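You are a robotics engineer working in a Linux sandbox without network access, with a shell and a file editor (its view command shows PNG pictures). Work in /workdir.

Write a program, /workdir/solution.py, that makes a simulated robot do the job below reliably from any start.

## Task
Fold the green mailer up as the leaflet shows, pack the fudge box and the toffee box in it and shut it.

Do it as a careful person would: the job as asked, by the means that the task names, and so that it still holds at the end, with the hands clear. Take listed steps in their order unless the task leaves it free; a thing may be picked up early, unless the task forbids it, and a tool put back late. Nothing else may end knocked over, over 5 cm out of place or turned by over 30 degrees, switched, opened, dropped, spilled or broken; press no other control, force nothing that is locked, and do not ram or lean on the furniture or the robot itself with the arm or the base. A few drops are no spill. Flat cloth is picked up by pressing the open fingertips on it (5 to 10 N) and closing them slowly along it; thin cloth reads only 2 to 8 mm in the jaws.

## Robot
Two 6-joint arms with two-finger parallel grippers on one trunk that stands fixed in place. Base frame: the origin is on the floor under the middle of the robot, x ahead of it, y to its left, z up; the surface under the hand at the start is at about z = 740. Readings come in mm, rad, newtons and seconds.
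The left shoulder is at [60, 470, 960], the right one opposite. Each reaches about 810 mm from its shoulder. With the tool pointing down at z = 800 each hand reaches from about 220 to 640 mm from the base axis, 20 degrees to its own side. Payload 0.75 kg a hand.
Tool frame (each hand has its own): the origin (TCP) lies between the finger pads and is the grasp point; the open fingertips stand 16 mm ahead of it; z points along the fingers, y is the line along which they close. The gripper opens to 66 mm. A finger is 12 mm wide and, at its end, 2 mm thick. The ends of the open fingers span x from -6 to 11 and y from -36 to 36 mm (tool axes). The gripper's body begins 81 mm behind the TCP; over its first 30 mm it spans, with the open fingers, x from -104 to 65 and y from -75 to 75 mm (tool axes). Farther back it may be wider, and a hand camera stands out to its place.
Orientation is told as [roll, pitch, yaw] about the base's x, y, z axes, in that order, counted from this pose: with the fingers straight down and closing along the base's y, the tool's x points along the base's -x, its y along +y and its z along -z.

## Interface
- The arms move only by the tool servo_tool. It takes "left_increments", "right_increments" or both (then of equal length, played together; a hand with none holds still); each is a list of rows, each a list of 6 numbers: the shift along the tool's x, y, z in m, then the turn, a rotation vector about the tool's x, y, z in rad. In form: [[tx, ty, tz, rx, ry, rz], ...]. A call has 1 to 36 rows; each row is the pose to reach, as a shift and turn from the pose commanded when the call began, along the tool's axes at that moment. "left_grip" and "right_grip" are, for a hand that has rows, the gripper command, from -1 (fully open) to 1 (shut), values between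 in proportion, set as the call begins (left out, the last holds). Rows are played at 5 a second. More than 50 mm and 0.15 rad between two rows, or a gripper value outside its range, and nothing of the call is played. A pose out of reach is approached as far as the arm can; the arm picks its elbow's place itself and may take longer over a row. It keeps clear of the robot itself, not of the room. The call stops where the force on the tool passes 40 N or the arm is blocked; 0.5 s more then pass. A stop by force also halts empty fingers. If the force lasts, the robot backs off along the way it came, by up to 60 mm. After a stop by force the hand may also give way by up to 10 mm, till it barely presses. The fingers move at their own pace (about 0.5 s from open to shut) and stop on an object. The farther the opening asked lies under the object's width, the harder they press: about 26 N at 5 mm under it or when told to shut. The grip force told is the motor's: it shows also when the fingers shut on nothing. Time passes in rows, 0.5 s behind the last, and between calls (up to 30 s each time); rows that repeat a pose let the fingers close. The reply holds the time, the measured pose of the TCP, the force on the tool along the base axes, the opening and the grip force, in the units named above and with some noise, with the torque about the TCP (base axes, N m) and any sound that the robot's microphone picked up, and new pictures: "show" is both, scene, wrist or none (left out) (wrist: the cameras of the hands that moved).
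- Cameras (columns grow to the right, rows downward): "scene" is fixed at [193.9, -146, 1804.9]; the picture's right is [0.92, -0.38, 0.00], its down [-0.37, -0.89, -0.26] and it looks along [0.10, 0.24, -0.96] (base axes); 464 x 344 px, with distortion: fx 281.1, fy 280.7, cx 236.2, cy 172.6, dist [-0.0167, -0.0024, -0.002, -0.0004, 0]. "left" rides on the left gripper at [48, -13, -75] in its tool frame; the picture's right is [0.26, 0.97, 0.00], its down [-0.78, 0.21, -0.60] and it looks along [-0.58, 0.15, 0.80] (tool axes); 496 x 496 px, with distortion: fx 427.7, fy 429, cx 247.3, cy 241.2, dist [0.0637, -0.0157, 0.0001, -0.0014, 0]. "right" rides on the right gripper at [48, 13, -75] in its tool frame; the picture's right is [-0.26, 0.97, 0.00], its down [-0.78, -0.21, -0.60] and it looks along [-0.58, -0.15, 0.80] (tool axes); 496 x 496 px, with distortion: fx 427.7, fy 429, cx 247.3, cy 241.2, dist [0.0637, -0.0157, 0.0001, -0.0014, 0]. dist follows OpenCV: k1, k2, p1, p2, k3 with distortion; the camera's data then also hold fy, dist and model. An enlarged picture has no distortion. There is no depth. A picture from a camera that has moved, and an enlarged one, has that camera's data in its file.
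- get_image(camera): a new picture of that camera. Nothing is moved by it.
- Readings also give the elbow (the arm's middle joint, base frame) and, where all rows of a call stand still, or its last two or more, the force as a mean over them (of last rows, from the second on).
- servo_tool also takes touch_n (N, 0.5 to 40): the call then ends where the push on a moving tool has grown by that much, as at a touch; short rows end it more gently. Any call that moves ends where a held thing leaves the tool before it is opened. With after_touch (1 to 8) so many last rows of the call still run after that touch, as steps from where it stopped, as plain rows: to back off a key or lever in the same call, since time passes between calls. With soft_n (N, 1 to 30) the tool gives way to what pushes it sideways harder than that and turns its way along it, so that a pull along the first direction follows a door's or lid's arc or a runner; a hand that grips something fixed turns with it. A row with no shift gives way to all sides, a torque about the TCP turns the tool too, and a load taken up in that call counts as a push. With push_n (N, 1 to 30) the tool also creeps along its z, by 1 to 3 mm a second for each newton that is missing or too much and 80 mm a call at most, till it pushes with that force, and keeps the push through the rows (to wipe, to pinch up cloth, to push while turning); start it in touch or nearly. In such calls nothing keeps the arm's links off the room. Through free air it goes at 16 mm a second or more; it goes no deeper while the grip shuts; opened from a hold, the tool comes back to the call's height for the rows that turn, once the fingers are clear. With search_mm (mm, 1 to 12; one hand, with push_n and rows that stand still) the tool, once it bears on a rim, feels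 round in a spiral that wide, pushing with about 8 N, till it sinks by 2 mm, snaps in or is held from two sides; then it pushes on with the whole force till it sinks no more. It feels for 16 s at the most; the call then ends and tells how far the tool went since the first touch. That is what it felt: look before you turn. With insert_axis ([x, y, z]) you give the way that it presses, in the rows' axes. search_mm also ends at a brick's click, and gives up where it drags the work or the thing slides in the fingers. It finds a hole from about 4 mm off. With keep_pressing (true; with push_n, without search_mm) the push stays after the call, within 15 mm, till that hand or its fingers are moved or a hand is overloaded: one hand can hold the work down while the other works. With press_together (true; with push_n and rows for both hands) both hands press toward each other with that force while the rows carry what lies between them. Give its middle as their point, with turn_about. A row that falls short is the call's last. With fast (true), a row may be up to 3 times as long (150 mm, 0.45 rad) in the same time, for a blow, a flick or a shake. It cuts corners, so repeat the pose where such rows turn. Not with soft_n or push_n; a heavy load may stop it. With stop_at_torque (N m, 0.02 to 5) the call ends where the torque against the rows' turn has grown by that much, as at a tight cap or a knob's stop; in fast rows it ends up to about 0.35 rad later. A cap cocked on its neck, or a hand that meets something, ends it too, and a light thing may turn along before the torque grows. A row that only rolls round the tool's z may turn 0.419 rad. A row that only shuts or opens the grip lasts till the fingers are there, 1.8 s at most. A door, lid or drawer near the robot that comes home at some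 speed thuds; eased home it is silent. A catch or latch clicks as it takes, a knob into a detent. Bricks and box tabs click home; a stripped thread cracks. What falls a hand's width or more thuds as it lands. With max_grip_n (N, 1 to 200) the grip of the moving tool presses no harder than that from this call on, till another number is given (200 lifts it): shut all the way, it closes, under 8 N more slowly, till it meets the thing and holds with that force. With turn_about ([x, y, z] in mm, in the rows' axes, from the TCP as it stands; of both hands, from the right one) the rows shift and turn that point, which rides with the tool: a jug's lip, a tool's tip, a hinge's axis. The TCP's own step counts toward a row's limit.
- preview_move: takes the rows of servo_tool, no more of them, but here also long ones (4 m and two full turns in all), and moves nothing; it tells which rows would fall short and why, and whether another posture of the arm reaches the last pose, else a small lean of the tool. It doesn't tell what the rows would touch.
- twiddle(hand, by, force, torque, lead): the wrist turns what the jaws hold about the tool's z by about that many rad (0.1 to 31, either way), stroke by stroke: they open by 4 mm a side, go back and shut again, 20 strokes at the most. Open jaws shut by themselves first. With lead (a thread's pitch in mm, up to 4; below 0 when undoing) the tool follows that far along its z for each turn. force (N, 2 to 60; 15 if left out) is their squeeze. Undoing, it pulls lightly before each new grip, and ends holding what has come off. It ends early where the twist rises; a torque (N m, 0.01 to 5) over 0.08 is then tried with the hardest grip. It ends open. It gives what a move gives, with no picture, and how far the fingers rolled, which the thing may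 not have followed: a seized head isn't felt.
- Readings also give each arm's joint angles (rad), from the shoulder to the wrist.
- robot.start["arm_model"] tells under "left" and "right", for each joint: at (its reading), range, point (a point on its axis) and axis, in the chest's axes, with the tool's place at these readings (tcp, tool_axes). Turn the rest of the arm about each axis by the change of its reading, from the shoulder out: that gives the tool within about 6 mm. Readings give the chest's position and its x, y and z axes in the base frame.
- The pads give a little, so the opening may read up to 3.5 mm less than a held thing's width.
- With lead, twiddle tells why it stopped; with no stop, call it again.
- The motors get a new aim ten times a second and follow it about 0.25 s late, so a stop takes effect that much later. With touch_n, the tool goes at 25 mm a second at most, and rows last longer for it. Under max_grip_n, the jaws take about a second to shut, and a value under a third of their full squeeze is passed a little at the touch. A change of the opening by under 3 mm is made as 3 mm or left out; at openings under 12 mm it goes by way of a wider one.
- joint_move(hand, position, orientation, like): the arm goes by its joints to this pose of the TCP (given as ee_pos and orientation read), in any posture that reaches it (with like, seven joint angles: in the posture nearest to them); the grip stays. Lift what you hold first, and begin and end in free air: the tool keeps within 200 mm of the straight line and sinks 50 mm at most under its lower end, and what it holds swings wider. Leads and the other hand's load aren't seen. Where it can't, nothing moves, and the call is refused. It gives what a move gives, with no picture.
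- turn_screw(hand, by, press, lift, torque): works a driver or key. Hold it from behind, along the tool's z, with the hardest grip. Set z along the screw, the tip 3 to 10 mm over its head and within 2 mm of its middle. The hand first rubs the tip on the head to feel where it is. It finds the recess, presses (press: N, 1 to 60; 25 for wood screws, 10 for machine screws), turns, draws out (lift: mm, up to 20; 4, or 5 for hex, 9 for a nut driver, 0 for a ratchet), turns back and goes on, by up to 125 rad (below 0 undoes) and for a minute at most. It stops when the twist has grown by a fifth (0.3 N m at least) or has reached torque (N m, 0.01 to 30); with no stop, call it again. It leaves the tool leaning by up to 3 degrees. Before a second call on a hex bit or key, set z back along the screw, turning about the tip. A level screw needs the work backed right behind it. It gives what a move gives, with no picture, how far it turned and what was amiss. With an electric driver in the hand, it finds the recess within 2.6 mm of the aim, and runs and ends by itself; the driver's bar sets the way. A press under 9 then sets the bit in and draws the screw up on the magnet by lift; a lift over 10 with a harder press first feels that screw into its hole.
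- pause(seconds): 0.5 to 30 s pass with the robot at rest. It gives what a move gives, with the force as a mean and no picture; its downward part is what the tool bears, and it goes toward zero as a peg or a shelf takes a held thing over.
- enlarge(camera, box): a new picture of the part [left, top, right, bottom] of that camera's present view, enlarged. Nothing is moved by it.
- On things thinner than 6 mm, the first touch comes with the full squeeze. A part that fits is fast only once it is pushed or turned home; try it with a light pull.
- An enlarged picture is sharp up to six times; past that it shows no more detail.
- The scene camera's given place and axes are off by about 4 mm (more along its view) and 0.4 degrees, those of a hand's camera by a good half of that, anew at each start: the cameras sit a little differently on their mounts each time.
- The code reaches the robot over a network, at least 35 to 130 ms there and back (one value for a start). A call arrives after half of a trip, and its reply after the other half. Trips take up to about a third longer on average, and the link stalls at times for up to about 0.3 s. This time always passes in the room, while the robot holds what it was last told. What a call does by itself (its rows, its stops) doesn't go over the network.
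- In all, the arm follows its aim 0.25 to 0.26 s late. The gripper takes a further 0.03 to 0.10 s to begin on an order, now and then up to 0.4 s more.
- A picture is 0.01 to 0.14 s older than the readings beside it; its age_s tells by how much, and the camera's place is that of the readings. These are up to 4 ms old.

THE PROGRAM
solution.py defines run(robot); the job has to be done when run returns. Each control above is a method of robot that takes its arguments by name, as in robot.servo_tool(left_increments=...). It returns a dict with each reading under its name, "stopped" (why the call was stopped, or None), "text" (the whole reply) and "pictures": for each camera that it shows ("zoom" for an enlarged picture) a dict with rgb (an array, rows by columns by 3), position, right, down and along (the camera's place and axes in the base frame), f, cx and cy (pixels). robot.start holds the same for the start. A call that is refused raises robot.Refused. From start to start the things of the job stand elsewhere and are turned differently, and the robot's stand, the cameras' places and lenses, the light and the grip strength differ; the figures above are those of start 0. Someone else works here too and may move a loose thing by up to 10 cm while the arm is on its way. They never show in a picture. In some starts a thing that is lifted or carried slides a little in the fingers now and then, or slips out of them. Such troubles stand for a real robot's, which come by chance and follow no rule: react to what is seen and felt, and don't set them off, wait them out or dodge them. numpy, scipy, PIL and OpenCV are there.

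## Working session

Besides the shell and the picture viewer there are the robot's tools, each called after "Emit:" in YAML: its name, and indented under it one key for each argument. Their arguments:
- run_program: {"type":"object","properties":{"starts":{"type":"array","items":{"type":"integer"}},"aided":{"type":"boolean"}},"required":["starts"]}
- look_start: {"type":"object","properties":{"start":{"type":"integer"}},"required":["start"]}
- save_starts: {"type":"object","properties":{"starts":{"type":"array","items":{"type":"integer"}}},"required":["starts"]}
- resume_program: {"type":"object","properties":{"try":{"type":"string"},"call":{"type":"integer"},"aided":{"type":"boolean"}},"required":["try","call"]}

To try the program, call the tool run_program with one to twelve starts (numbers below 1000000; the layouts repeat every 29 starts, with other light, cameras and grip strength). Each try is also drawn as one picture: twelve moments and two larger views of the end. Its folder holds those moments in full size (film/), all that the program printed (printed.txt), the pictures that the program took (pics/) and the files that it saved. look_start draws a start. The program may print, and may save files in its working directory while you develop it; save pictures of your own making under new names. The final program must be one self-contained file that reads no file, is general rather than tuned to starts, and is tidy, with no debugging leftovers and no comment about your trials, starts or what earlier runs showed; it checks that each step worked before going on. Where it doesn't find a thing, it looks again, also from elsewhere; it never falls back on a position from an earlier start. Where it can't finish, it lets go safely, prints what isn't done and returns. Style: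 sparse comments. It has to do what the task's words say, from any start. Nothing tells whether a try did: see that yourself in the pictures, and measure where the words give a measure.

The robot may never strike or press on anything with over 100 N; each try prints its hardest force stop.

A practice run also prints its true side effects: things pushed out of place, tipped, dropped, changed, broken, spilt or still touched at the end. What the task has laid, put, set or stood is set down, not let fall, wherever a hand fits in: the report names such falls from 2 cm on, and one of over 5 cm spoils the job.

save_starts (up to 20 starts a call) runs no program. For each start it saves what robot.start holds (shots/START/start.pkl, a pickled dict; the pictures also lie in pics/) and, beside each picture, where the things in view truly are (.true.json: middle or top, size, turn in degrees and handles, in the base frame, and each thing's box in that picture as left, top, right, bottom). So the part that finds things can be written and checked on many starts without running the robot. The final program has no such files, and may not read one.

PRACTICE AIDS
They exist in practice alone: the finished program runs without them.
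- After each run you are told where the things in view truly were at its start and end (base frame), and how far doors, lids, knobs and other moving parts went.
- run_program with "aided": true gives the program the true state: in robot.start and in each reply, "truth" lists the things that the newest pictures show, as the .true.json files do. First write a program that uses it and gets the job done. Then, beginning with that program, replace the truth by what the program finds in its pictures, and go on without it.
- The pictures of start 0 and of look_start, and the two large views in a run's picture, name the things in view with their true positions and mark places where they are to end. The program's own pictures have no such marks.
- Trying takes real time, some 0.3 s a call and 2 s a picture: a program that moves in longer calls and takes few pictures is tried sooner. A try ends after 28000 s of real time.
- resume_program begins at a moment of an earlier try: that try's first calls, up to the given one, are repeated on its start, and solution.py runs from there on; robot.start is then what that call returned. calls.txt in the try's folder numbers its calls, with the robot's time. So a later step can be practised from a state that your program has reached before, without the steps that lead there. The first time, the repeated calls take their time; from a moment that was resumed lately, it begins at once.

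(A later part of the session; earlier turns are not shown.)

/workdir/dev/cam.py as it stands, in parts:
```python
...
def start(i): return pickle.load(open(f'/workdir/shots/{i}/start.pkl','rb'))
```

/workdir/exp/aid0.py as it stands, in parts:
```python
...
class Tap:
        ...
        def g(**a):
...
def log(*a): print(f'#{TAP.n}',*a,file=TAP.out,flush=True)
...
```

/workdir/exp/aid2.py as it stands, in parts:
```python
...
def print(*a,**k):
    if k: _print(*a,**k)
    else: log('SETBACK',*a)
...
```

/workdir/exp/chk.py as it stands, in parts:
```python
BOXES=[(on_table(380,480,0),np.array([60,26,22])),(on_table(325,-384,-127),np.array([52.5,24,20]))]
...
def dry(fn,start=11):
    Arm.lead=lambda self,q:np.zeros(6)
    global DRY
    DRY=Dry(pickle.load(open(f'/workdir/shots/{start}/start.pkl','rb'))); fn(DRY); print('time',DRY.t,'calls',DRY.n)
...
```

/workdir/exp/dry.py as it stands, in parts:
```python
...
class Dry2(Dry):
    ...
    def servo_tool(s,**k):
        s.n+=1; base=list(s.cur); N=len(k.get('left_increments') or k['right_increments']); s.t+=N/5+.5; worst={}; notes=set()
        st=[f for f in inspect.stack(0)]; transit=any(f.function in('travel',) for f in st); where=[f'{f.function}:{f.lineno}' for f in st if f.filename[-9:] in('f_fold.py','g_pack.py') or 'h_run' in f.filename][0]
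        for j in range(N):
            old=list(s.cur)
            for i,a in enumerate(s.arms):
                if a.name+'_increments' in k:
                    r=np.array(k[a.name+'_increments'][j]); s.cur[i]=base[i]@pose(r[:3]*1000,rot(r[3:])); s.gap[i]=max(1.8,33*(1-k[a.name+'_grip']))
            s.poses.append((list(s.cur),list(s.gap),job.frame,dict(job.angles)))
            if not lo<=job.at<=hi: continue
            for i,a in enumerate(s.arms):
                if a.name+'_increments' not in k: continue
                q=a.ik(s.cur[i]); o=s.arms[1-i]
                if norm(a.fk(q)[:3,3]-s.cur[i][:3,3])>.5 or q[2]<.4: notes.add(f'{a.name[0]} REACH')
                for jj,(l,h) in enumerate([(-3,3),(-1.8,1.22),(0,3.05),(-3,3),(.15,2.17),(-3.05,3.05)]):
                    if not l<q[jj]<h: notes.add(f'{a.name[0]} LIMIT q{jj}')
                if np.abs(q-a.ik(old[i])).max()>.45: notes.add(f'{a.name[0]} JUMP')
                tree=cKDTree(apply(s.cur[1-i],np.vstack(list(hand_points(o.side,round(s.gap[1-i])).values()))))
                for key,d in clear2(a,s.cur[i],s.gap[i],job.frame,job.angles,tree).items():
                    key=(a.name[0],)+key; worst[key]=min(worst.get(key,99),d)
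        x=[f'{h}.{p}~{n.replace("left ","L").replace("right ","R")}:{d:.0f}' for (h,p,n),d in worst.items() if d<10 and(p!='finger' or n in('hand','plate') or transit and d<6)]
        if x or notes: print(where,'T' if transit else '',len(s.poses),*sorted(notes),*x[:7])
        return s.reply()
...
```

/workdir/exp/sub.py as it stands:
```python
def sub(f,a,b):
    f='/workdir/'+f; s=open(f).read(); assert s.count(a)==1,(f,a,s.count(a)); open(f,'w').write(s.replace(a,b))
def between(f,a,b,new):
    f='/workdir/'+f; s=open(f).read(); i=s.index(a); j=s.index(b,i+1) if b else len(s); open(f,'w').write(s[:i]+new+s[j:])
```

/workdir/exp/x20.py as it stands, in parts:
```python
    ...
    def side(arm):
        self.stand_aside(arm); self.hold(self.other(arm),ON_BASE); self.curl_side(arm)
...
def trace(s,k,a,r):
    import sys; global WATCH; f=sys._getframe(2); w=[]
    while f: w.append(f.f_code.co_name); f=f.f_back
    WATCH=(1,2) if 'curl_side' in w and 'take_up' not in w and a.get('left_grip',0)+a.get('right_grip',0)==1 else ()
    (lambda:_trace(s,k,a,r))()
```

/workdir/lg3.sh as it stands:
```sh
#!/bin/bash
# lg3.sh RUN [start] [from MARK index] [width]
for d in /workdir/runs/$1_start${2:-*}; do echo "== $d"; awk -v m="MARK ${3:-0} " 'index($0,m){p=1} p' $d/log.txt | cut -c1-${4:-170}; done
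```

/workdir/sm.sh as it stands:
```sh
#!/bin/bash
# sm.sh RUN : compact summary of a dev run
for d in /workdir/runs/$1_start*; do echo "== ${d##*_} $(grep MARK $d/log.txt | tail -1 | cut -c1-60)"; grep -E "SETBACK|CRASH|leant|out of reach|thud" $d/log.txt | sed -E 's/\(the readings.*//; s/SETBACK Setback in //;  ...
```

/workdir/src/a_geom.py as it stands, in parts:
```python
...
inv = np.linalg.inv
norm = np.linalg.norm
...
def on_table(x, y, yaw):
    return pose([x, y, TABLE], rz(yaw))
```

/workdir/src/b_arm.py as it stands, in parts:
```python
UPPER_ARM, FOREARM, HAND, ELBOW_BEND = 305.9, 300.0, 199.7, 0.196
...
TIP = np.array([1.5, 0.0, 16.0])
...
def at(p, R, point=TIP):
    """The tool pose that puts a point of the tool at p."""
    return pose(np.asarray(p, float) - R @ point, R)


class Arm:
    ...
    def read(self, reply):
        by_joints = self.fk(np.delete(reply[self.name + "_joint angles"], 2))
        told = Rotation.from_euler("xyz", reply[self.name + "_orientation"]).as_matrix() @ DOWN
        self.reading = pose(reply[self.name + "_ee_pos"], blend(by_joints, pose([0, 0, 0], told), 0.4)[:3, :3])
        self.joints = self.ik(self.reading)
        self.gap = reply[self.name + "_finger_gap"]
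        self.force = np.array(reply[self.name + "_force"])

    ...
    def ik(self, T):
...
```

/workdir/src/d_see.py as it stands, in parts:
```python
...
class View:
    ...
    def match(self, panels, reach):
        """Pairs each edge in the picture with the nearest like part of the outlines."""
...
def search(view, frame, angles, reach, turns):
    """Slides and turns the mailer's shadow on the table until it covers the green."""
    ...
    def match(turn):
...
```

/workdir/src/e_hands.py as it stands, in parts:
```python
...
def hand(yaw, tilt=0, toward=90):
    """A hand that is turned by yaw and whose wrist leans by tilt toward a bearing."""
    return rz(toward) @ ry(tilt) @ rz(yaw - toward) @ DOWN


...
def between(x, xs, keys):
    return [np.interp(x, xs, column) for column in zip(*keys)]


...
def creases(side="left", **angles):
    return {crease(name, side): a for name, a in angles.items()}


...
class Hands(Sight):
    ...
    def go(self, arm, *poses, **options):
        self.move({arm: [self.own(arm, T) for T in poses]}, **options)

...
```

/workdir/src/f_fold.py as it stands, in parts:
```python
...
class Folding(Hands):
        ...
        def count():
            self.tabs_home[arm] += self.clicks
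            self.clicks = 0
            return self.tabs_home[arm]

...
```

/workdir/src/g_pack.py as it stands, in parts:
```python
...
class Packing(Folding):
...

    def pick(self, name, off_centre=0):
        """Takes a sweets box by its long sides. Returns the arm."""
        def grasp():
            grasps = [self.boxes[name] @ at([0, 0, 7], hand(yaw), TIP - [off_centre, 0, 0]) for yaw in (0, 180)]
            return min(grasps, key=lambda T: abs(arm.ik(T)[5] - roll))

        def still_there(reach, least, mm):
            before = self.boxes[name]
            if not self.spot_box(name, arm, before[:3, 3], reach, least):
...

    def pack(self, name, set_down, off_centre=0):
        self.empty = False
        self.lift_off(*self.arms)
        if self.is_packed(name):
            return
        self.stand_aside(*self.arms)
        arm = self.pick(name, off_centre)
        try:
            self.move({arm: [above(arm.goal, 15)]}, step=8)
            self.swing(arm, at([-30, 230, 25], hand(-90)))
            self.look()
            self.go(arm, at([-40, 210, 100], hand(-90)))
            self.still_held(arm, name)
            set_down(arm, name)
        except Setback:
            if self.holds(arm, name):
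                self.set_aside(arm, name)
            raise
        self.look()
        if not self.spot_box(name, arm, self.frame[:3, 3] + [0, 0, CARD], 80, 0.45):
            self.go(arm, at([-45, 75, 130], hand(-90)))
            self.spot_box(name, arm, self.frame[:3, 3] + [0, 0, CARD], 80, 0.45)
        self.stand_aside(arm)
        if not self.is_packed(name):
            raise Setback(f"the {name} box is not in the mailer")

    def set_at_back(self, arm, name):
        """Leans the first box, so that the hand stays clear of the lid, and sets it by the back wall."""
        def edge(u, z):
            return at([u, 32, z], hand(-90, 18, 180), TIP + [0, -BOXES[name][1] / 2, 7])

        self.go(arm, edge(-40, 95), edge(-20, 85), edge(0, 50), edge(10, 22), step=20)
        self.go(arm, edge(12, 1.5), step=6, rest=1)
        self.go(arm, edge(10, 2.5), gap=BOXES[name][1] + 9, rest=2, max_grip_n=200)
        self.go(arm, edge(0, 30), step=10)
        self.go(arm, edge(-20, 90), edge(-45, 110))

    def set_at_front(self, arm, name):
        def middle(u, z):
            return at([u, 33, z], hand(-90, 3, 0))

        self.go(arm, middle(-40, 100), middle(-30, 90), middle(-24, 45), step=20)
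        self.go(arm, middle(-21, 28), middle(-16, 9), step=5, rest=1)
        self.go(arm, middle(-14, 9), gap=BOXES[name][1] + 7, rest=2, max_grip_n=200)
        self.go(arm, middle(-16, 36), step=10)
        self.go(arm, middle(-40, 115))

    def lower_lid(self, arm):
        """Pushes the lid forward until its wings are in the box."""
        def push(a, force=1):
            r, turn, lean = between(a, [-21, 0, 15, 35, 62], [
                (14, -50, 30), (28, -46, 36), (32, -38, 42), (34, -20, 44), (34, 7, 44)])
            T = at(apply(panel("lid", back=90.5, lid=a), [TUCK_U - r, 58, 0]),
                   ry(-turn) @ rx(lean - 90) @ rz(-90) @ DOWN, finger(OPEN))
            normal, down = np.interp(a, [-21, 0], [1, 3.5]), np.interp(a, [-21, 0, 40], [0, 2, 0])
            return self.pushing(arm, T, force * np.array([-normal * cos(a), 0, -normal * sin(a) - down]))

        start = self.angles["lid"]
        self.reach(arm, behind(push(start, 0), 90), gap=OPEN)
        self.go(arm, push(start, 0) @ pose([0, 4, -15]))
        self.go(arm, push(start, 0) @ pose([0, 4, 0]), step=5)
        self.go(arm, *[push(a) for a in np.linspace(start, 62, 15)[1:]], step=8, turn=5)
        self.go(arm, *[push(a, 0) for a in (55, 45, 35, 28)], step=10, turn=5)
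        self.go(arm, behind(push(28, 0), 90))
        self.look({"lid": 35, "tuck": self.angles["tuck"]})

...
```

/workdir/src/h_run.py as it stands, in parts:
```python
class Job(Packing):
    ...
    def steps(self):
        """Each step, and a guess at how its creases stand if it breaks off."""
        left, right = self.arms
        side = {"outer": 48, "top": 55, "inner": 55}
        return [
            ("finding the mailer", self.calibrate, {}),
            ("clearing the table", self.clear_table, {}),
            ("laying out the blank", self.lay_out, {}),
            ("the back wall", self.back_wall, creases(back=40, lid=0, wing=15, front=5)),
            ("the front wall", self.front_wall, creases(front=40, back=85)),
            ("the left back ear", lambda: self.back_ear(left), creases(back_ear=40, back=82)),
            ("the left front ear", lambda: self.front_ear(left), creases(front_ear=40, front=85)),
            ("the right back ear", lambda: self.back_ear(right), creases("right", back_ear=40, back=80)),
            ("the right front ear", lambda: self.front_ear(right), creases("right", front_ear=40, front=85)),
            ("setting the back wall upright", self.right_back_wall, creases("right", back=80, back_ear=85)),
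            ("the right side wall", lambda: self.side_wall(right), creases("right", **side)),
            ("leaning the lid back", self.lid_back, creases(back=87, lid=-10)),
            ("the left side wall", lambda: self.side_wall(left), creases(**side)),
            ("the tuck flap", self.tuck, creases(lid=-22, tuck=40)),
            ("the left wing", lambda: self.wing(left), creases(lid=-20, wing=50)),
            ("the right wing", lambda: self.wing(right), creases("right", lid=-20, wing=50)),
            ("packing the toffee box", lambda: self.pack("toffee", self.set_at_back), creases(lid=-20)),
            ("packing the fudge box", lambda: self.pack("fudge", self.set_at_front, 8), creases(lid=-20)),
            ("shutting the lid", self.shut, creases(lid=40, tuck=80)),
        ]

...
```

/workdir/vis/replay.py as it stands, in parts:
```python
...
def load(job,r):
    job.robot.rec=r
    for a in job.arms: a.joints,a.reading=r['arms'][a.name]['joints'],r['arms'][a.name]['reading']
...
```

```bash
cd /workdir
cp -r src old/src_072; ./sm.sh 072
```

```text
== start0 #581 MARK end t 1142 Fmax [20.0, 17.0]
#409 >> left hand out of reach: row 3 (row 3: joint 2 at its end (1 is at the shoulder); short by 8.0 mm and 0.0 rad)
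#410 the tuck flap: missed the tuck flap
#415 >> left hand out of reach: row 3 (row 3: the arm is stretched; short by 10.0 mm and 0.0 rad)
== start1 #431 MARK 13 the tuck flap t 790 Fmax [35.0, 20.0]
#441 the tuck flap: stopped in row 3 (left hand): the arm was blocked; the commanded pose is now the measured one
#445 >> left hand out of reach: row 1 (row 1: joint 2, 3 at its end (1 is at the shoulder); short by 10.0 mm and 0.017 rad)
#446 >> left hand out of reach: row 2 (row 2: joint 2, 3 at its end (1 is at the shoulder); short by 8.0 mm and 0.0 rad)
#455 >> left hand out of reach: row 1 (row 1: joint 2, 3 at its end (1 is at the shoulder); short by 6.0 mm and 0.0 rad)
#456 >> left hand out of reach: row 1 (row 1: the arm is stretched; short by 1.0 mm and 0.07 rad)
#464 >> right hand out of reach: row 7 (row 7: joint 6 at its end (1 is at the shoulder); short by 1.0 mm and 0.105 rad)
== start10 #554 MARK end t 1080 Fmax [17.0, 18.0]
== start11 #546 MARK end t 1097 Fmax [23.0, 18.0]
== start15 #547 MARK end t 1071 Fmax [17.0, 17.0]
== start18 #578 MARK end t 1148 Fmax [17.0, 20.0]
== start2 #550 MARK end t 1069 Fmax [19.0, 17.0]
== start4 #548 MARK end t 1071 Fmax [16.0, 16.0]
== start6 #557 MARK end t 1096 Fmax [17.0, 19.0]
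== start7 #565 MARK end t 1106 Fmax [19.0, 19.0]
== start8 #273 MARK 10 the right side wall t 524 Fmax [22.0, 15.0]
#325 the right side wall: stopped in row 5 (left hand): the force on the tool passed its limit at 40 N 
#370 the right side wall: a side wall is not locked
#414 the right side wall: a side wall is not locked
#458 the right side wall: a side wall is not locked
== start9 #628 MARK end t 1209 Fmax [21.0, 18.0]
#167 the back wall: missed the wing
```

```bash
cd /workdir; ./lg3.sh 072 1 12 150 | grep -v "out of reach" | head -50; ./lg3.sh 072 0 13 150 | head -16; ./lg3.sh 072 8 10 170 | head -30; grep -E "^#(43[1-9]|44[0-9]) " runs/072_start1/trace.txt | cut -c1-120
```

```text
== /workdir/runs/072_start1
#382 MARK 12 the left side wall t 696 Fmax [15.0, 18.0]
#395    (396,3,-6.6) F88 B88 l- t- |e87,85 s0,18,2 w- |e90,90 s90,87,92 w- !Linner=9
#412    (395,3,-5.9) F88 B88 l- t- |e87,- s23,52,4 w7 |e90,90 s90,87,92 w-
#424 >> heard: click, click
#431    (396,3,-6.2) F89 B89 l- t- |e90,90 s90,85,94 w- |e90,90 s90,87,92 w-
#431 MARK 13 the tuck flap t 790 Fmax [35.0, 20.0]
#441 >> stopped in row 3 (left hand): the arm was blocked; the commanded pose is now the measured one
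#441 SETBACK Setback in the tuck flap: stopped in row 3 (left hand): the arm was blocked; the commanded pose is now the measured one
#441 AT [([158.2, 60.5, 215.8], [-11.0, 5.0, -3.0], 33.5), ([-0.8, -43.4, 3.6], [-0.0, 0.0, 5.0], 0.0)]
#444    (423,0,-26.8) F89 B89 l-20 t41 |e-,- s90,85,94 w7 |e-,90 s90,87,92 w0
#462    (422,-2,-26.7) F89 B89 l-21 t41 |e-,- s-,85,94 w7 |e90,90 s90,87,92 w0
#468    (422,-2,-26.7) F89 B89 l-21 t41 |e-,- s-,85,94 w7 |e90,90 s90,87,92 w0
#472 >> stopped in row 35 (left hand): the arm was blocked; the commanded pose is now the measured one
#472 SETBACK Setback in the tuck flap: stopped in row 35 (left hand): the arm was blocked; the commanded pose is now the measured one
#472 AT [([70.7, 322.8, 149.1], [6.0, -2.0, 2.0], 43.5), ([11.8, -31.7, 122.6], [-0.0, 1.0, -1.0], 0.0)]
#475    (422,-2,-26.7) F89 B89 l-21 t41 |e-,90 s-,85,94 w7 |e-,90 s90,87,92 w0
#486 >> stopped in row 36 (left hand): the arm was blocked; the commanded pose is now the measured one
#489    (422,-2,-26.4) F89 B89 l-22 t40 |e-,90 s90,85,94 w7 |e-,90 s90,87,92 w0
#496    (422,-2,-26.4) F89 B89 l-22 t40 |e-,- s90,85,94 w7 |e-,- s90,87,92 w0
#503 SETBACK Setback in the tuck flap: missed the tuck flap
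#503 AT [([-135.9, 205.5, 132.0], [6.0, -3.0, -0.0], 0.0), ([4.5, -61.9, 3.4], [3.0, 10.0, 16.0], 0.0)]
#506    (420,-11,-26.6) F89 B89 l-22 t40 |e-,- s90,85,94 w7 |e-,- s90,87,92 w0
#521    (420,-17,-26.6) F89 B89 l-23 t40 |e90,- s90,85,94 w7 |e-,90 s90,87,92 w0
#527    (420,-17,-26.7) F89 B89 l-23 t40 |e90,- s-,85,94 w- |e-,90 s90,87,92 w0
#534 SETBACK Setback in the tuck flap: missed the tuck flap
#534 AT [([84.3, 111.6, 255.8], [-2.0, 2.0, 2.0], 0.0), ([5.7, -66.1, 3.4], [4.0, 8.0, 15.0], 0.0)]
#537    (416,-29,-26.5) F89 B90 l-23 t40 |e-,- s90,-,94 w7 |e90,90 s90,87,92 w0
#552    (416,-36,-26.3) F89 B90 l-23 t40 |e-,- s90,85,94 w- |e90,90 s90,87,92 w0
== /workdir/runs/072_start0
#405 MARK 13 the tuck flap t 769 Fmax [23.0, 19.0]
#409 >> left hand out of reach, approached as far as the arm can: row 3 (row 3: joint 2 at its end (1 is at the shoulder); short by 8.0 mm and 0.0 rad
#410 SETBACK Setback in the tuck flap: missed the tuck flap
#410 AT [([148.4, 104.3, 223.3], [-2.0, 1.0, 2.0], 0.0), ([-6.2, -43.9, 2.6], [1.0, 0.0, 18.0], 0.0)]
#413    (397,0,-6.1) F89 B89 l-26 t0 |e-,- s90,94,86 w5 |e-,- s90,81,98 w0
#415 >> left hand out of reach, approached as far as the arm can: row 3 (row 3: the arm is stretched; short by 10.0 mm and 0.0 rad)
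#428    (397,0,-6.1) F89 B89 l-26 t0 |e-,- s90,94,86 w5 |e90,90 s90,81,98 w0
#434    (397,0,-6.1) F89 B89 l-26 t- |e-,- s90,94,86 w- |e90,90 s90,81,98 w0
#449    (396,0,-6.1) F89 B90 l-24 t75 |e-,- s90,94,86 w5 |e90,90 s90,81,98 w0
#449 MARK 14 the left wing t 881 Fmax [15.0, 19.0]
#455    (396,0,-6.1) F89 B90 l-24 t75 |e-,- s90,94,86 w5 |e-,90 s90,81,98 w0
#469    (396,-1,-6.2) F90 B90 l-25 t75 |e-,- s90,94,86 w92 |e-,90 s90,81,98 w0
#469 MARK 15 the right wing t 921 Fmax [19.0, 22.0]
#478    (396,-1,-6.2) F90 B90 l-25 t75 |e-,- s90,94,86 w92 |e-,90 s90,81,98 w0
#491    (394,3,-6.3) F90 B90 l-26 t75 |e-,- s90,94,86 w92 |e-,- s90,81,98 w90
== /workdir/runs/072_start8
#273 MARK 10 the right side wall t 524 Fmax [22.0, 15.0]
#281    (403,5,-2.6) F86 B89 l0 t0 |e88,85 s0,0,- w0 |e-,- s-,0,0 w0
#295    (404,9,-2.3) F86 B88 l0 t- |e87,85 s0,0,- w- |e88,- s0,20,2 w0 !Rtop=12 !Rinner=11
#312    (403,8,-2.9) F86 B87 l0 t- |e87,85 s0,0,- w- |e88,- s27,50,4 w0
#325 >> heard: click, click / stopped in row 5 (left hand): the force on the tool passed its limit at 40 N (the readings are from after the stop); the commanded pose is
#325 SETBACK Setback in the right side wall: stopped in row 5 (left hand): the force on the tool passed its limit at 40 N (the readings are from after the stop); the comm
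#325 AT [([-1.6, 47.1, 4.9], [-3.0, 4.0, -0.0], 0.0), ([-24.0, -103.8, 17.8], [1.0, 1.0, 3.0], 12.3)]
#328    (405,11,-2.6) F86 B86 l- t- |e87,85 s1,0,- w- |e90,90 s90,80,100 w0
#343    (405,12,-2.6) F87 B- l- t- |e87,85 s1,0,0 w0 |e90,- s90,81,99 w0 !Rinner=55
#348    (405,12,-2.5) F87 B87 l0 t0 |e87,85 s1,0,- w0 |e-,- s-,81,99 w0
#370    (405,15,-3.1) F88 B88 l0 t- |e87,85 s1,0,- w0 |e90,- s90,83,96 w0
#370 SETBACK Setback in the right side wall: a side wall is not locked
#370 AT [([-7.3, 41.6, 3.2], [1.0, -1.0, 21.0], 0.0), ([-27.4, -128.3, 110.3], [7.0, 9.0, -2.0], 0.0)]
#373    (405,15,-3.1) F88 B88 l0 t- |e87,85 s1,0,- w0 |e-,- s90,83,96 w0
#387    (405,15,-3.2) F88 B- l0 t- |e87,85 s1,0,0 w0 |e-,- s90,83,96 w0
#392    (405,15,-3.4) F88 B88 l0 t0 |e87,85 s1,0,- w0 |e-,- s-,83,96 w0
#414    (404,18,-3.4) F88 B88 l0 t- |e87,85 s1,0,- w0 |e-,- s90,85,94 w0
#414 SETBACK Setback in the right side wall: a side wall is not locked
#414 AT [([-5.4, 42.8, 3.4], [1.0, -1.0, 20.0], 0.0), ([-24.6, -128.0, 111.1], [6.0, 10.0, -2.0], 0.0)]
#417    (404,18,-3.4) F88 B88 l0 t- |e87,85 s1,0,- w0 |e-,- s90,85,94 w0
#431    (403,18,-3.4) F88 B- l0 t- |e87,85 s0,0,0 w0 |e-,- s90,85,94 w0 !Rtop=28 !Rinner=55
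#436    (403,18,-3.5) F88 B88 l0 t0 |e87,85 s0,0,- w0 |e-,- s-,85,94 w0
#458    (404,21,-3.4) F88 B88 l0 t- |e87,85 s1,0,- w0 |e-,- s90,86,93 w0
#458 SETBACK Setback in the right side wall: a side wall is not locked
#458 AT [([-5.5, 42.2, 3.3], [2.0, -2.0, 21.0], 0.0), ([-28.4, -130.1, 112.6], [7.0, 9.0, -2.0], 0.0)]
#461    (404,21,-3.4) F88 B88 l0 t- |e87,85 s1,0,- w0 |e-,- s90,86,93 w0
#475    (403,21,-3.4) F88 B- l0 t- |e87,85 s1,0,0 w0 |e-,- s90,86,93 w0 !Rtop=56
#432 13 stand_aside:3<tuck:2 l [-63,241,142] F[-5,1,1] g0.0 r [-5,-44,3] F[0,0,19] g0.0 
#433 13 tuck:10 l [1,229,177] F[-8,2,-1] g42.8 r [-5,-44,3] F[-1,2,18] g0.0 
#434 13 tuck:10 l [149,135,236] F[-9,4,0] g42.8 r [-5,-44,3] F[1,1,19] g0.0 
#435 13 tuck:11 l [141,74,213] F[-2,1,2] g42.8 r [-5,-44,3] F[0,1,18] g0.0 
#436 13 fingers:1<pinch:1 l [141,74,212] F[-2,2,2] g2.0 r [-5,-44,3] F[0,2,19] g0.0 
#437 13 tuck:13 l [144,36,211] F[-4,-8,-3] g15.0 r [-1,-44,4] F[5,2,14] g0.0 
#438 13 wait:1<tuck:14 r [-1,-44,4] F[6,3,16] g0.0 
#439 13 tuck:15 l [143,39,219] F[-1,-12,-2] g5.5 r [-1,-43,4] F[5,4,14] g0.0 
#440 13 fingers:1<tuck:16 l [158,60,218] F[2,-2,0] g33.5 r [-1,-44,4] F[5,3,16] g0.0 
#441 13 tuck:17 l [158,60,216] F[-11,5,-3] g33.5 r [-1,-43,4] F[0,0,5] g0.0 
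#445 13 let_go:6<letgo_:3 l [158,61,213] F[-14,5,-8] g47.5 
#446 13 let_go:7<letgo_:3 l [160,66,214] F[-13,4,-8] g47.5 
#447 13 let_go:6<letgo_:3 l [161,61,206] F[-8,5,-6] g61.5 
#448 13 let_go:7<letgo_:3 l [165,91,238] F[10,-4,2] g61.5 
#449 13 let_go:9<letgo_:3 l [165,92,237] F[-10,3,-4] g61.5 
```

```bash
cd /workdir; sed -n '60,100p' exp/dry.py; python3 - <<'E'
import pickle
s=pickle.load(open('shots/0/start.pkl','rb'))
m=s['arm_model']['left']
for j in (m['joints'] if 'joints' in m else m): print(j if not isinstance(j,dict) else (j['range']))
E
cat exp/kit.py | head -50
```

```text
                for key,d in clear2(a,s.cur[i],s.gap[i],job.frame,job.angles,tree).items():
                    key=(a.name[0],)+key; worst[key]=min(worst.get(key,99),d)
        x=[f'{h}.{p}~{n.replace("left ","L").replace("right ","R")}:{d:.0f}' for (h,p,n),d in worst.items() if d<10 and(p!='finger' or n in('hand','plate') or transit and d<6)]
        if x or notes: print(where,'T' if transit else '',len(s.poses),*sorted(notes),*x[:7])
        return s.reply()
    def pause(s,seconds): s.t+=seconds; return s.reply()
DRY=R=Dry2(pickle.load(open(f'/workdir/shots/{START}/start.pkl','rb'))); job=Job(R)
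for i,(name,step,_) in enumerate(job.steps()[:hi+1]):
    job.at=i
    if i>=lo: print('==',i,name,round(R.t),round(R.low))
    step()
print(R.t,R.n)
if hi==17:
    ALL=True; job.boxes={}
    with suppress(Setback): job.find_box('fudge')
if len(sys.argv)>4: draw(eval(sys.argv[4]))
at
range
point
axis
slides
tcp
tool_axes
import sys,glob,pickle,functools
for f in sorted(glob.glob('/workdir/src/[abc]_*.py')): exec(open(f).read())
from scipy.spatial import cKDTree
SW=BOXES; exec(open('/workdir/exp/chk.py').read()); BOXES=[]
hand_points=functools.lru_cache(None)(hand_points)
class Sight(Motion): pass
for f in sorted(glob.glob('/workdir/src/[ef]_*.py')): exec(compile(open(f).read(),f,'exec'))
_st=pickle.load(open('/workdir/shots/11/start.pkl','rb')); L,R=Arm('left',_st),Arm('right',_st)
LIM=np.array([(-3,3),(-1.85,1.25),(0.3,3.05),(-3.1,3.1),(.3,2.2),(-3.1,3.1)])
def A(**k): return {crease(n):v for n,v in k.items()}
def both(**k): return {crease(n,s):v for n,v in k.items() for s in('left','right')}
def score(arm,T,ang,gap=0,touch=(),other=None,M=WORK_PLACE):
    W=M@mirror(arm,T); q=arm.ik(W); d=clear(arm,W,gap,M,ang,other)
    d={k:v for k,v in d.items() if not(k[0]=='finger' and k[1] in touch)}
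    m=np.minimum(q-LIM[:,0],LIM[:,1]-q)*100; d['joint',f'q{m.argmin()}']=m.min()
    k=min(d,key=d.get); return d[k],k,q
def tree(arm,T,gap=0,M=WORK_PLACE): return cKDTree(apply(M@mirror(arm,T),np.vstack(list(hand_points(arm.side,gap).values()))))
def show(arm,T,ang,tag='',**k):
    s,key,q=score(arm,T,ang,**k); print(tag,round(s),key,np.round(np.degrees(q)).astype(int).tolist())
def search(f,lo,hi,n=150,keep=3,seed=0,polish=60):
    rng=np.random.default_rng(seed); lo,hi=np.array(lo,float),np.array(hi,float)
    X=rng.uniform(lo,hi,(n,len(lo))); S=np.array([f(x)[0] for x in X]); out=[]
    for i in np.argsort(-S)[:keep]:
        x,s=X[i],S[i]
        for j in range(polish):
            y=np.clip(x+rng.normal(size=len(x))*(hi-lo)*.08*(1-j/polish*.8),lo,hi); t=f(y)[0]
            if t>s: x,s=y,t
        print(np.round(x).astype(int).tolist(),round(s,1),f(x)[1]); out.append(x)
    return out
def worst(it): return min(it,key=lambda r:r[0])[:2]
def limb(arm,W):
    e,w,Rr=arm.links(arm.ik(W)); return np.array([w+(e-w)*s for s in np.linspace(0,1,16)])
def limb_clear(arm,W,M,ang,r=38):
    P=limb(arm,W); Fr=unfold(ang); best=(99,'')
    for n in PANELS:
        Q=apply(inv(M@Fr[n]),P); i=np.clip(np.round(Q[:,:2]+[400,450]).astype(int),0,899)
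        best=min(best,(np.hypot(_SD[n][i[:,0],i[:,1]],Q[:,2]).min()-r,('arm',n)))
    return best
```

```bash
cd /workdir; cat > exp/marg.py <<'E'
# marg.py [lo hi]: joint margins (deg) of every line of the job when the mailer lies off its work place
import sys,io,contextlib
lo_,hi_=(int(x) for x in sys.argv[1:3]) if len(sys.argv)>2 else (4,18)
sys.argv=['','11','99','18']
src=open('/workdir/exp/dry.py').read().replace("s.poses.append((list(s.cur),list(s.gap),job.frame,dict(job.angles)))","s.poses.append((list(s.cur),job.at,job.frame,where,transit,[a.name+'_increments' in k for a in s.arms]))")
with contextlib.redirect_stdout(io.StringIO()): exec(src)
LIM=np.array([(-3.1,3.1),(-1.85,1.257),(0.2,3.3),(-3.1,3.1),(.1,2.23),(-3.1,3.1)])
res={}
for cur,at_,F,where,transit,mv in R.poses:
    if transit or not lo_<=at_<=hi_: continue
    for a,T,m in zip(job.arms,cur,mv):
        if not m or abs(T[1,3])>380: continue
        for d in [(0,0,0)]+[(x,y,w) for x in(-20,15) for y in(-20,20) for w in(-7,7)]:
            W=on_table(402+d[0],d[1],d[2])@inv(F)@T; q=a.ik(W); mm=np.degrees(np.minimum(q-LIM[:,0],LIM[:,1]-q)); mm[2]=UPPER_ARM+FOREARM-norm(W[:3,3]-W[:3,2]*HAND-a.shoulder)
            for j in range(6):
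                k=(at_,where,a.name[0],j); r=res.setdefault(k,[99,99,None])
                if d==(0,0,0): r[0]=min(r[0],mm[j])
                if mm[j]<r[1]: r[1:]=mm[j],d
for k,r in res.items():
    if r[1]<(8 if k[3]==2 else 2): print(*k,round(r[0]),round(r[1]),r[2])
E
python3 - <<'E'
import pickle
s=pickle.load(open('shots/0/start.pkl','rb'))
print(s['arm_model']['left']['range'])
E
export OMP_NUM_THREADS=1 OPENBLAS_NUM_THREADS=1; time python3 exp/marg.py 2>&1 | tail -60
```

```text
[[-3.05433, 3.05433], [-1.81514, 1.22173], [0.0, 0.0], [0.03491, 3.10669], [-3.05433, 3.05433], [-1.8326, 2.19911], [-3.05433, 3.05433]]
4 front_wall:163 l 5 8 -2 (-20, -20, 7)
5 back_ear:183 l 1 14 -10 (15, -20, -7)
5 back_ear:183 l 2 66 -1 (15, -20, -7)
5 back_ear:184 l 4 9 1 (-20, 20, 7)
7 back_ear:183 r 1 13 -10 (15, 20, 7)
7 back_ear:183 r 2 64 -3 (15, 20, 7)
7 back_ear:184 r 1 15 1 (15, 20, 7)
7 back_ear:184 r 4 10 2 (-20, -20, -7)
10 side_wall:312 r 4 11 2 (-20, 20, -7)
12 side_wall:312 l 4 11 2 (-20, -20, 7)
13 tuck:356 l 1 20 2 (15, -20, -7)
13 tuck:356 l 2 27 -35 (15, -20, -7)
13 tuck:357 l 1 20 2 (15, -20, -7)
13 tuck:357 l 2 27 -31 (15, -20, -7)
13 tuck:358 l 2 38 -20 (15, -20, -7)
14 wing:384 l 1 15 -11 (15, -20, -7)
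14 wing:384 l 2 63 -4 (15, -20, -7)
14 wing:385 l 1 18 -1 (15, -20, -7)
15 wing:384 r 1 15 -11 (15, 20, 7)
15 wing:384 r 2 63 -4 (15, 20, 7)
15 wing:385 r 1 18 -1 (15, 20, 7)
18 lower_lid:148 l 1 19 -2 (15, -20, -7)
18 lower_lid:148 l 2 34 -28 (15, -20, -7)
18 lower_lid:149 l 1 19 -2 (15, -20, -7)
18 lower_lid:149 l 2 38 -20 (15, -20, -7)
18 lower_lid:150 l 1 20 -2 (15, -20, -7)
18 lower_lid:150 l 2 44 -13 (15, -20, -7)
real	0m5.592s
user	0m5.290s
sys	0m0.143s
```

```bash
cd /workdir; grep -E "lock_side" runs/072_start8/trace.txt | head -9 | cut -c1-110; python3 - <<'E'
import glob,re
for d in sorted(glob.glob('runs/072_start*')):
    clicks={int(m[1]):m[0].count('click') for l in open(d+'/log.txt') if (m:=re.match(r'#(\d+) >> heard.*',l))}
    for st in ('10','12'):
        out=[]
        for l in open(d+'/trace.txt'):
            w=l.split()
            if w[1]==st and 'lock_side' in w[2]:
                ln=int(re.search(r'lock_side:(\d+)',w[2])[1]); g=dict(re.findall(r'([lr]) \S+ F\S+ g([\d.]+)',l)); F=dict(re.findall(r'([lr]) \S+ F(\S+)',l))
                a,h=('r','l') if st=='10' else ('l','r'); n=int(w[0][1:])
                if ln in(10,14) or n in clicks: out.append(f"{ln}:g{float(g[a]):.0f},F{round(sum(x*x for x in eval(F[a]))**.5)},H{eval(F[h])[2]}"+'*'*clicks.get(n,0))
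        print(d[9:],st,*out[:6])
E
```

```text
#318 10 lock_side:9<side_wall:16 l [-3,45,3] F[-1,-1,22] g0.0 r [-28,-79,50] F[0,2,5] g65.9 
#319 10 lock_side:9<side_wall:16 l [-3,45,3] F[-2,-1,23] g0.0 r [-28,-83,41] F[1,4,6] g56.9 
#320 10 lock_side:9<side_wall:16 l [-3,45,3] F[-1,-1,22] g0.0 r [-28,-88,31] F[2,4,5] g47.1 
#321 10 lock_side:9<side_wall:16 l [-3,45,3] F[-1,0,24] g0.0 r [-28,-92,24] F[2,3,5] g37.2 
#322 10 lock_side:9<side_wall:16 l [-3,45,3] F[-1,-1,22] g0.0 r [-27,-95,19] F[1,2,6] g28.3 
#323 10 lock_side:10<side_wall:16 l [-3,45,3] F[0,-2,22] g0.0 r [-27,-97,19] F[1,4,16] g22.6 
#324 10 lock_side:14<side_wall:16 l [-3,46,3] F[-1,-1,23] g0.0 r [-27,-104,19] F[-9,-14,12] g8.5 
#325 10 lock_side:14<side_wall:16 l [-2,47,5] F[-3,4,0] g0.0 r [-24,-104,18] F[1,1,3] g12.3 
#354 10 lock_side:9<side_wall:16 l [-7,42,4] F[5,-7,17] g0.0 r [-29,-82,49] F[1,3,4] g66.0 
start0 10 10:g22,F14,H23 14:g8,F17,H23 14:g8,F13,H25**
start0 12 10:g8,F7,H17 14:g8,F13,H18**
start1 10 10:g23,F15,H22 14:g8,F19,H22 14:g8,F15,H24**
start1 12 10:g8,F5,H19 14:g8,F14,H18**
start10 10 10:g8,F11,H20 14:g8,F16,H20**
start10 12 10:g8,F15,H20 14:g8,F15,H22**
start11 10 10:g8,F8,H23 14:g8,F14,H23**
start11 12 10:g8,F4,H17 14:g8,F12,H20**
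start15 10 10:g8,F6,H22 14:g8,F12,H20**
start15 12 10:g23,F14,H17 14:g8,F15,H17 14:g8,F13,H19**
start18 10 10:g8,F8,H18 14:g8,F12,H17**
start18 12 10:g17,F14,H22 14:g8,F11,H22**
start2 10 10:g17,F5,H19 14:g8,F16,H18**
start2 12 10:g24,F15,H18 14:g8,F12,H18 14:g8,F16,H20**
start4 10 10:g22,F14,H20 14:g8,F14,H20 14:g8,F15,H21**
start4 12 10:g8,F2,H18 14:g8,F12,H19**
start6 10 10:g8,F5,H16 14:g8,F14,H19**
start6 12 10:g22,F14,H20 14:g8,F13,H22**
start7 10 10:g8,F11,H19 14:g8,F16,H21**
start7 12 10:g8,F14,H21 14:g8,F16,H23**
start8 10 10:g23,F17,H22 14:g8,F21,H23 14:g12,F3,H0** 10:g8,F10,H20 14:g8,F19,H20 14:g8,F20,H19
start8 12
start9 10 10:g8,F6,H19 14:g8,F14,H20**
start9 12 10:g8,F16,H18 14:g8,F12,H23**
```

```bash
cd /workdir; for s in 0 2 4 6 7 9 10 11 15 18; do echo -n "$s: "; grep -E "(toffee|fudge) [lr] 80 " runs/072_start$s/log.txt | sed -E 's/^#[0-9]+ +//; s/ 80 / /; s/true \[[^]]*\]//' | tr '\n' '|'; echo; done; grep -hE "(toffee|fudge) [lr] (220|110|8) " runs/072_start*/log.txt | python3 -c "
import sys,re
import numpy as np
R={}
for l in sys.stdin:
    m=re.search(r'(toffee|fudge) [lr] (\d+) ([\d.]+) \[([-\d.]+), ([-\d.]+)\] (-?\d+)(?: true \[([-\d.]+), ([-\d.]+))?',l)
    ok=m[7] is not None and np.hypot(float(m[4])-float(m[7]),float(m[5])-float(m[8]))<15
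    R.setdefault((m[1],m[2],ok),[]).append(float(m[3]))
for k,v in sorted(R.items()): print(k,len(v),sorted(v)[:4],max(v))
"; sed -n '/^def find_label/,/^class Sight/p' src/d_see.py
```

```text
0: toffee r 0.63 [425.9, -26.9] 83  -98.0 0 [34.4, -31.7]|fudge l 0.74 [378.1, 41.1] 84  -96.0 0 [-16.4, 30.6]|
2: toffee r 0.65 [427.2, -28.3] 86  86.0 0 [33.0, -31.1]|fudge l 0.75 [382.0, 26.8] 86  -93.0 0 [-16.0, 23.1]|
4: toffee r 0.66 [426.3, -33.7] 88  88.0 0 [32.7, -33.1]|fudge l 0.76 [378.6, 19.1] 90  -91.0 0 [-15.1, 20.2]|
6: toffee r 0.64 [438.0, -29.0] 87  88.0 0 [35.2, -33.1]|fudge l 0.76 [389.9, 26.9] 88  89.0 0 [-14.1, 22.3]|
7: toffee r 0.68 [435.6, -33.6] 88  -92.0 0 [34.3, -34.5]|fudge l 0.74 [389.7, 26.5] 88  88.0 0 [-13.9, 24.8]|
9: toffee r 0.66 [427.1, -28.7] 86  85.0 0 [33.5, -34.7]|fudge l 0.74 [385.1, 28.7] 86  85.0 0 [-13.7, 22.7]|
10: toffee r 0.70 [432.8, -21.0] 90  89.0 0 [35.8, -29.6]|fudge l 0.75 [382.9, 28.6] 90  90.0 0 [-14.7, 22.9]|
11: toffee r 0.67 [434.5, -31.4] 84  84.0 0 [37.1, -29.1]|fudge l 0.69 [388.6, 23.2] 85  -95.0 0 [-13.4, 23.2]|
15: toffee r 0.65 [432.0, -24.8] 86  -93.0 0 [34.3, -30.6]|fudge l 0.74 [382.9, 27.6] 90  90.0 0 [-14.7, 22.0]|
18: toffee r 0.67 [428.8, -22.6] 88  89.0 0 [36.4, -35.0]|fudge l 0.74 [382.2, 36.7] 88  -91.0 0 [-13.7, 25.1]|
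('fudge', '110', np.True_) 19 [0.87, 0.94, 0.94, 0.95] 0.99
('fudge', '220', np.True_) 12 [0.56, 0.56, 0.69, 0.78] 1.0
('fudge', '8', np.True_) 19 [0.62, 0.69, 0.69, 0.69] 0.77
('toffee', '110', np.True_) 22 [0.54, 0.75, 0.9, 0.91] 0.98
('toffee', '220', np.False_) 18 [0.08, 0.09, 0.1, 0.1] 0.41
('toffee', '220', np.True_) 14 [0.34, 0.61, 0.67, 0.74] 0.98
('toffee', '8', np.True_) 20 [0.66, 0.67, 0.67, 0.68] 0.73
def find_label(name, view, centre, reach):
    """Seeks a sweets box near a point by the thin frame on its top. Tells how much of that shows, and where."""
    length, width, height = BOXES[name]
    shade = np.log(cv2.GaussianBlur(view.rgb[..., 1], (0, 0), 0.5) + 6) * (-1 if name == "fudge" else 1)
    image = np.dstack([shade, view.rgb])

    def match(turn):
        flat = view.from_above(image, pose(np.add(centre, [0, 0, height]), rz(turn)), reach + 60, 1)
        shade, (red, green, blue) = flat[..., 0], cv2.split(cv2.blur(flat[..., 1:], (7, 7)))
        reddish = red > 1.3 * green
        paper = reddish if name == "fudge" else ~reddish & (red > 0.93 * green) & (red > 1.06 * blue)
        score = 0
        for axis, span, run in ((0, 0.781 * width, 0.913 * length), (1, 0.913 * length, 0.781 * width)):
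            depth = np.minimum(np.roll(shade, 3, axis), np.roll(shade, -3, axis)) - shade
            ink = cv2.dilate(np.tanh(np.maximum(8 * depth - 0.3, 0)) * paper, disc(1))
            line, half = cv2.blur(ink, (int(run / 2) * 2 - 1, 1)[::1 - 2 * axis]), round(span / 2)
            score += (np.roll(line, half, axis) + np.roll(line, half - round(span), axis)) * (0.3, 0.2)[axis]
        _, score, _, (x, y) = cv2.minMaxLoc(cv2.GaussianBlur(score, (0, 0), 0.7)[60:-60, 60:-60])
        return score, turn, x - reach, y - reach

    rough = max(map(match, range(0, 180, 3)))[1]
    score, turn, x, y = max(map(match, rough + np.arange(-2, 2.1, 0.5)))
    return score, pose(centre, rz(turn)) @ pose([x, y, 0])


class Sight(Motion):
```

```bash
cd /workdir; ./lg3.sh 072 0 17 140 | head -9; python3 - <<'E'
exec(open('/workdir/exp/sub.py').read())
G='src/g_pack.py'; F='src/f_fold.py'; H='src/h_run.py'; E='src/e_hands.py'
between(G,'    def set_at_back(self','    def lower_lid','''    def set_at_back(self, arm, name):
        """Leans the first box, so that the hand stays clear of the lid, and sets it by the back wall."""
        def edge(u, z):
            return at([u, 20, z], hand(-90, 18, 180), TIP + [0, -BOXES[name][1] / 2, 7])

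        self.go(arm, edge(-44, 95), edge(-24, 85), edge(-4, 50), edge(6, 22), step=20)
        self.go(arm, edge(8, 1.5), step=6, rest=1)
        self.go(arm, edge(6, 2.5), gap=BOXES[name][1] + 9, rest=2, max_grip_n=200)
        self.go(arm, edge(-4, 30), step=10)
        self.go(arm, edge(-24, 90), edge(-45, 110))

    def set_at_front(self, arm, name):
        def middle(u, z):
            return at([u, 20, z], hand(-90, 3, 0))

        self.go(arm, middle(-40, 100), middle(-30, 90), middle(-26, 45), step=20)
        self.go(arm, middle(-24, 30), middle(-19, 9), step=5, rest=1)
        self.go(arm, middle(-17, 9), gap=BOXES[name][1] + 7, rest=2, max_grip_n=200)
        self.go(arm, middle(-19, 36), step=10)
        self.go(arm, middle(-40, 115))

''')
sub(G,'def pack(self, name, set_down, off_centre=0):','def pack(self, name, set_down):')
sub(G,'arm = self.pick(name, off_centre)','arm = self.pick(name)')
sub(G,'def pick(self, name, off_centre=0):','def pick(self, name):')
sub(G,'hand(yaw), TIP - [off_centre, 0, 0])','hand(yaw))')
between(H,'            ("packing the toffee','            ("shutting','''            ("packing the fudge box", lambda: self.pack("fudge", self.set_at_back), creases(lid=-20)),
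            ("packing the toffee box", lambda: self.pack("toffee", self.set_at_front), creases(lid=-20)),
''')
E
export OMP_NUM_THREADS=1 OPENBLAS_NUM_THREADS=1; python3 exp/dry.py 0 16 18 2>&1 | tail -40 | cut -c1-170; grep -n "BOXES" exp/chk.py | head
```

```text
== /workdir/runs/072_start0
#519 MARK 17 packing the fudge box t 1031 Fmax [12.0, 16.0]
#522    fudge l 110 0.98 [381.3, 495.2] 18 true [382.0, 495.0, 751.0] 17.0 0 [-63.9, 483.8]
#526    fudge l 8 0.74 [382.3, 495.5] 18 true [382.0, 495.0, 751.0] 17.0 0 [-63.9, 483.8]
#533    (394,7,-6.1) F90 B89 l- t- |e90,90 s90,94,86 w92 |e-,- s90,81,98 w89
#542    (390,9,-5.0) F89 B89 l-24 t75 |e90,90 s90,94,86 w92 |e-,- s-,81,98 w-
#543    fudge l 80 0.74 [378.1, 41.1] 84 true [376.0, 41.0, 754.0] -96.0 0 [-16.4, 30.6]
#544 MARK 18 shutting the lid t 1067 Fmax [15.0, 7.0]
#548    (390,9,-5.1) F89 B89 l-24 t75 |e90,- s90,94,- w- |e90,90 s90,81,98 w89
== 16 packing the fudge box 735 0
== 17 packing the toffee box 776 0
== 18 shutting the lid 805 0
tuck_in:181  2808 l.cam~tuck:4
tuck_in:182  2814 l.rail~lid:8 l.rail~Lwing:10 l.cam~tuck:1
tuck_in:184  2816 l.rail~lid:8 l.rail~Lwing:8 l.cam~tuck:0
tuck_in:184  2818 l.rail~lid:8 l.rail~Lwing:8 l.cam~tuck:0
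tuck_in:184  2821 l.rail~lid:8 l.rail~Lwing:7 l.cam~tuck:0 l.cam~Lwing:8
tuck_in:184  2822 l.rail~lid:8 l.rail~Lwing:7 l.cam~tuck:0 l.cam~Lwing:6
tuck_in:185  2835 l.rail~lid:8 l.rail~Lwing:7 l.cam~tuck:0 l.cam~Lwing:8
shut:193 T 2875 l.finger~lid:0 l.finger~tuck:0 l.finger~Lwing:0
872.6999999999998 349
1:BOXES=[(on_table(380,480,0),np.array([60,26,22])),(on_table(325,-384,-127),np.array([52.5,24,20]))]
25:        for k,(B,h) in enumerate(BOXES): out[part,'box%d'%k]=norm(np.maximum(np.abs(apply(inv(B),W))-h,0),axis=1).min()
```

```bash
cd /workdir; for s in 0 2; do awk '$2==17' runs/072_start$s/trace.txt | cut -c1-90 | sed -n '5,16p'; done; python3 - <<'E'
import glob,re
for d in sorted(glob.glob('runs/072_start*')):
    out=[];last=None;st=None;prev=None
    for l in open(d+'/log.txt'):
        if m:=re.search(r'MARK (\w+)',l):
            if last and prev and st not in('0','1','2','3'):
                dd=[a-b for a,b in zip(last,prev)]
                if abs(dd[0])>4 or abs(dd[1])>4 or abs(dd[2])>1.5: out.append(f"{st}:{dd[0]:.0f},{dd[1]:.0f},{dd[2]:.1f}")
            if st=='3': out.append(str(last))
            st=m[1];prev=last
        if m:=re.match(r'#\d+ +\((-?\d+),(-?\d+),([-\d.]+)\)',l): last=[float(x) for x in m.groups()]
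    print(d[9:],*out)
E
```

```text
#525 17 settle:4<pick:19 l [-72,483,35] F[-6,0,4] g65.8 
#527 17 pick:22<pack:6 l [-74,483,6] F[3,0,4] g65.8 
#528 17 pick:23<pack:6 l [-71,484,6] F[0,-1,4] g50.2 
#529 17 pack:8 l [-74,484,20] F[-1,-2,-8] g50.2 
#530 17 pack:9 l [-33,240,24] F[-7,5,0] g50.2 
#534 17 pack:11 l [-42,219,97] F[0,1,-7] g50.2 
#535 17 set_at_front:4<pack:13 l [-26,41,42] F[2,-3,3] g50.2 
#536 17 set_at_front:5<pack:13 l [-18,40,10] F[-10,10,6] g50.2 
#537 17 set_at_front:6<pack:13 l [-17,41,9] F[-8,9,2] g59.2 
#538 17 set_at_front:7<pack:13 l [-20,44,31] F[0,0,-5] g59.2 
#539 17 set_at_front:8<pack:13 l [-42,43,114] F[8,-11,-2] g59.2 
#544 17 stand_aside:3<pack:22 l [-55,244,144] F[7,-5,-2] g59.2 
#494 17 settle:4<pick:19 l [-46,441,34] F[2,0,-4] g65.9 
#496 17 pick:22<pack:6 l [-49,441,5] F[1,0,5] g65.9 
#497 17 pick:23<pack:6 l [-47,440,5] F[0,-1,0] g50.6 
#498 17 pack:8 l [-48,440,19] F[-1,0,-7] g50.6 
#499 17 pack:9 l [-31,231,26] F[-8,5,2] g50.6 
#503 17 pack:11 l [-41,211,98] F[0,1,-7] g50.6 
#504 17 set_at_front:4<pack:13 l [-25,36,43] F[-1,4,2] g50.6 
#505 17 set_at_front:5<pack:13 l [-15,33,11] F[-8,8,3] g50.6 
#506 17 set_at_front:6<pack:13 l [-14,33,10] F[-10,11,2] g58.8 
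#507 17 set_at_front:7<pack:13 l [-15,34,38] F[6,-8,-5] g58.6 
#508 17 set_at_front:8<pack:13 l [-39,33,116] F[8,-11,-2] g58.6 
#513 17 stand_aside:3<pack:22 l [-52,245,145] F[8,-5,-1] g58.6 
start0 [396.0, 3.0, -2.4] 4:3,-1,-1.7
start1 [395.0, 2.0, -3.2] 4:3,0,-2.1
start10 [401.0, 5.0, -0.8]
start11 [397.0, 5.0, -3.4] 12:0,-5,-0.7
start15 [401.0, 8.0, -2.4]
start18 [398.0, 4.0, -1.6] 10:-5,4,1.1
start2 [397.0, 5.0, -0.5] 4:2,-1,-1.6
start4 [399.0, 4.0, 0.0]
start6 [396.0, 6.0, -1.9]
start7 [397.0, 1.0, -0.8]
start8 [402.0, 2.0, -0.5] 4:2,-1,-1.6
start9 [394.0, 6.0, -4.2]
```

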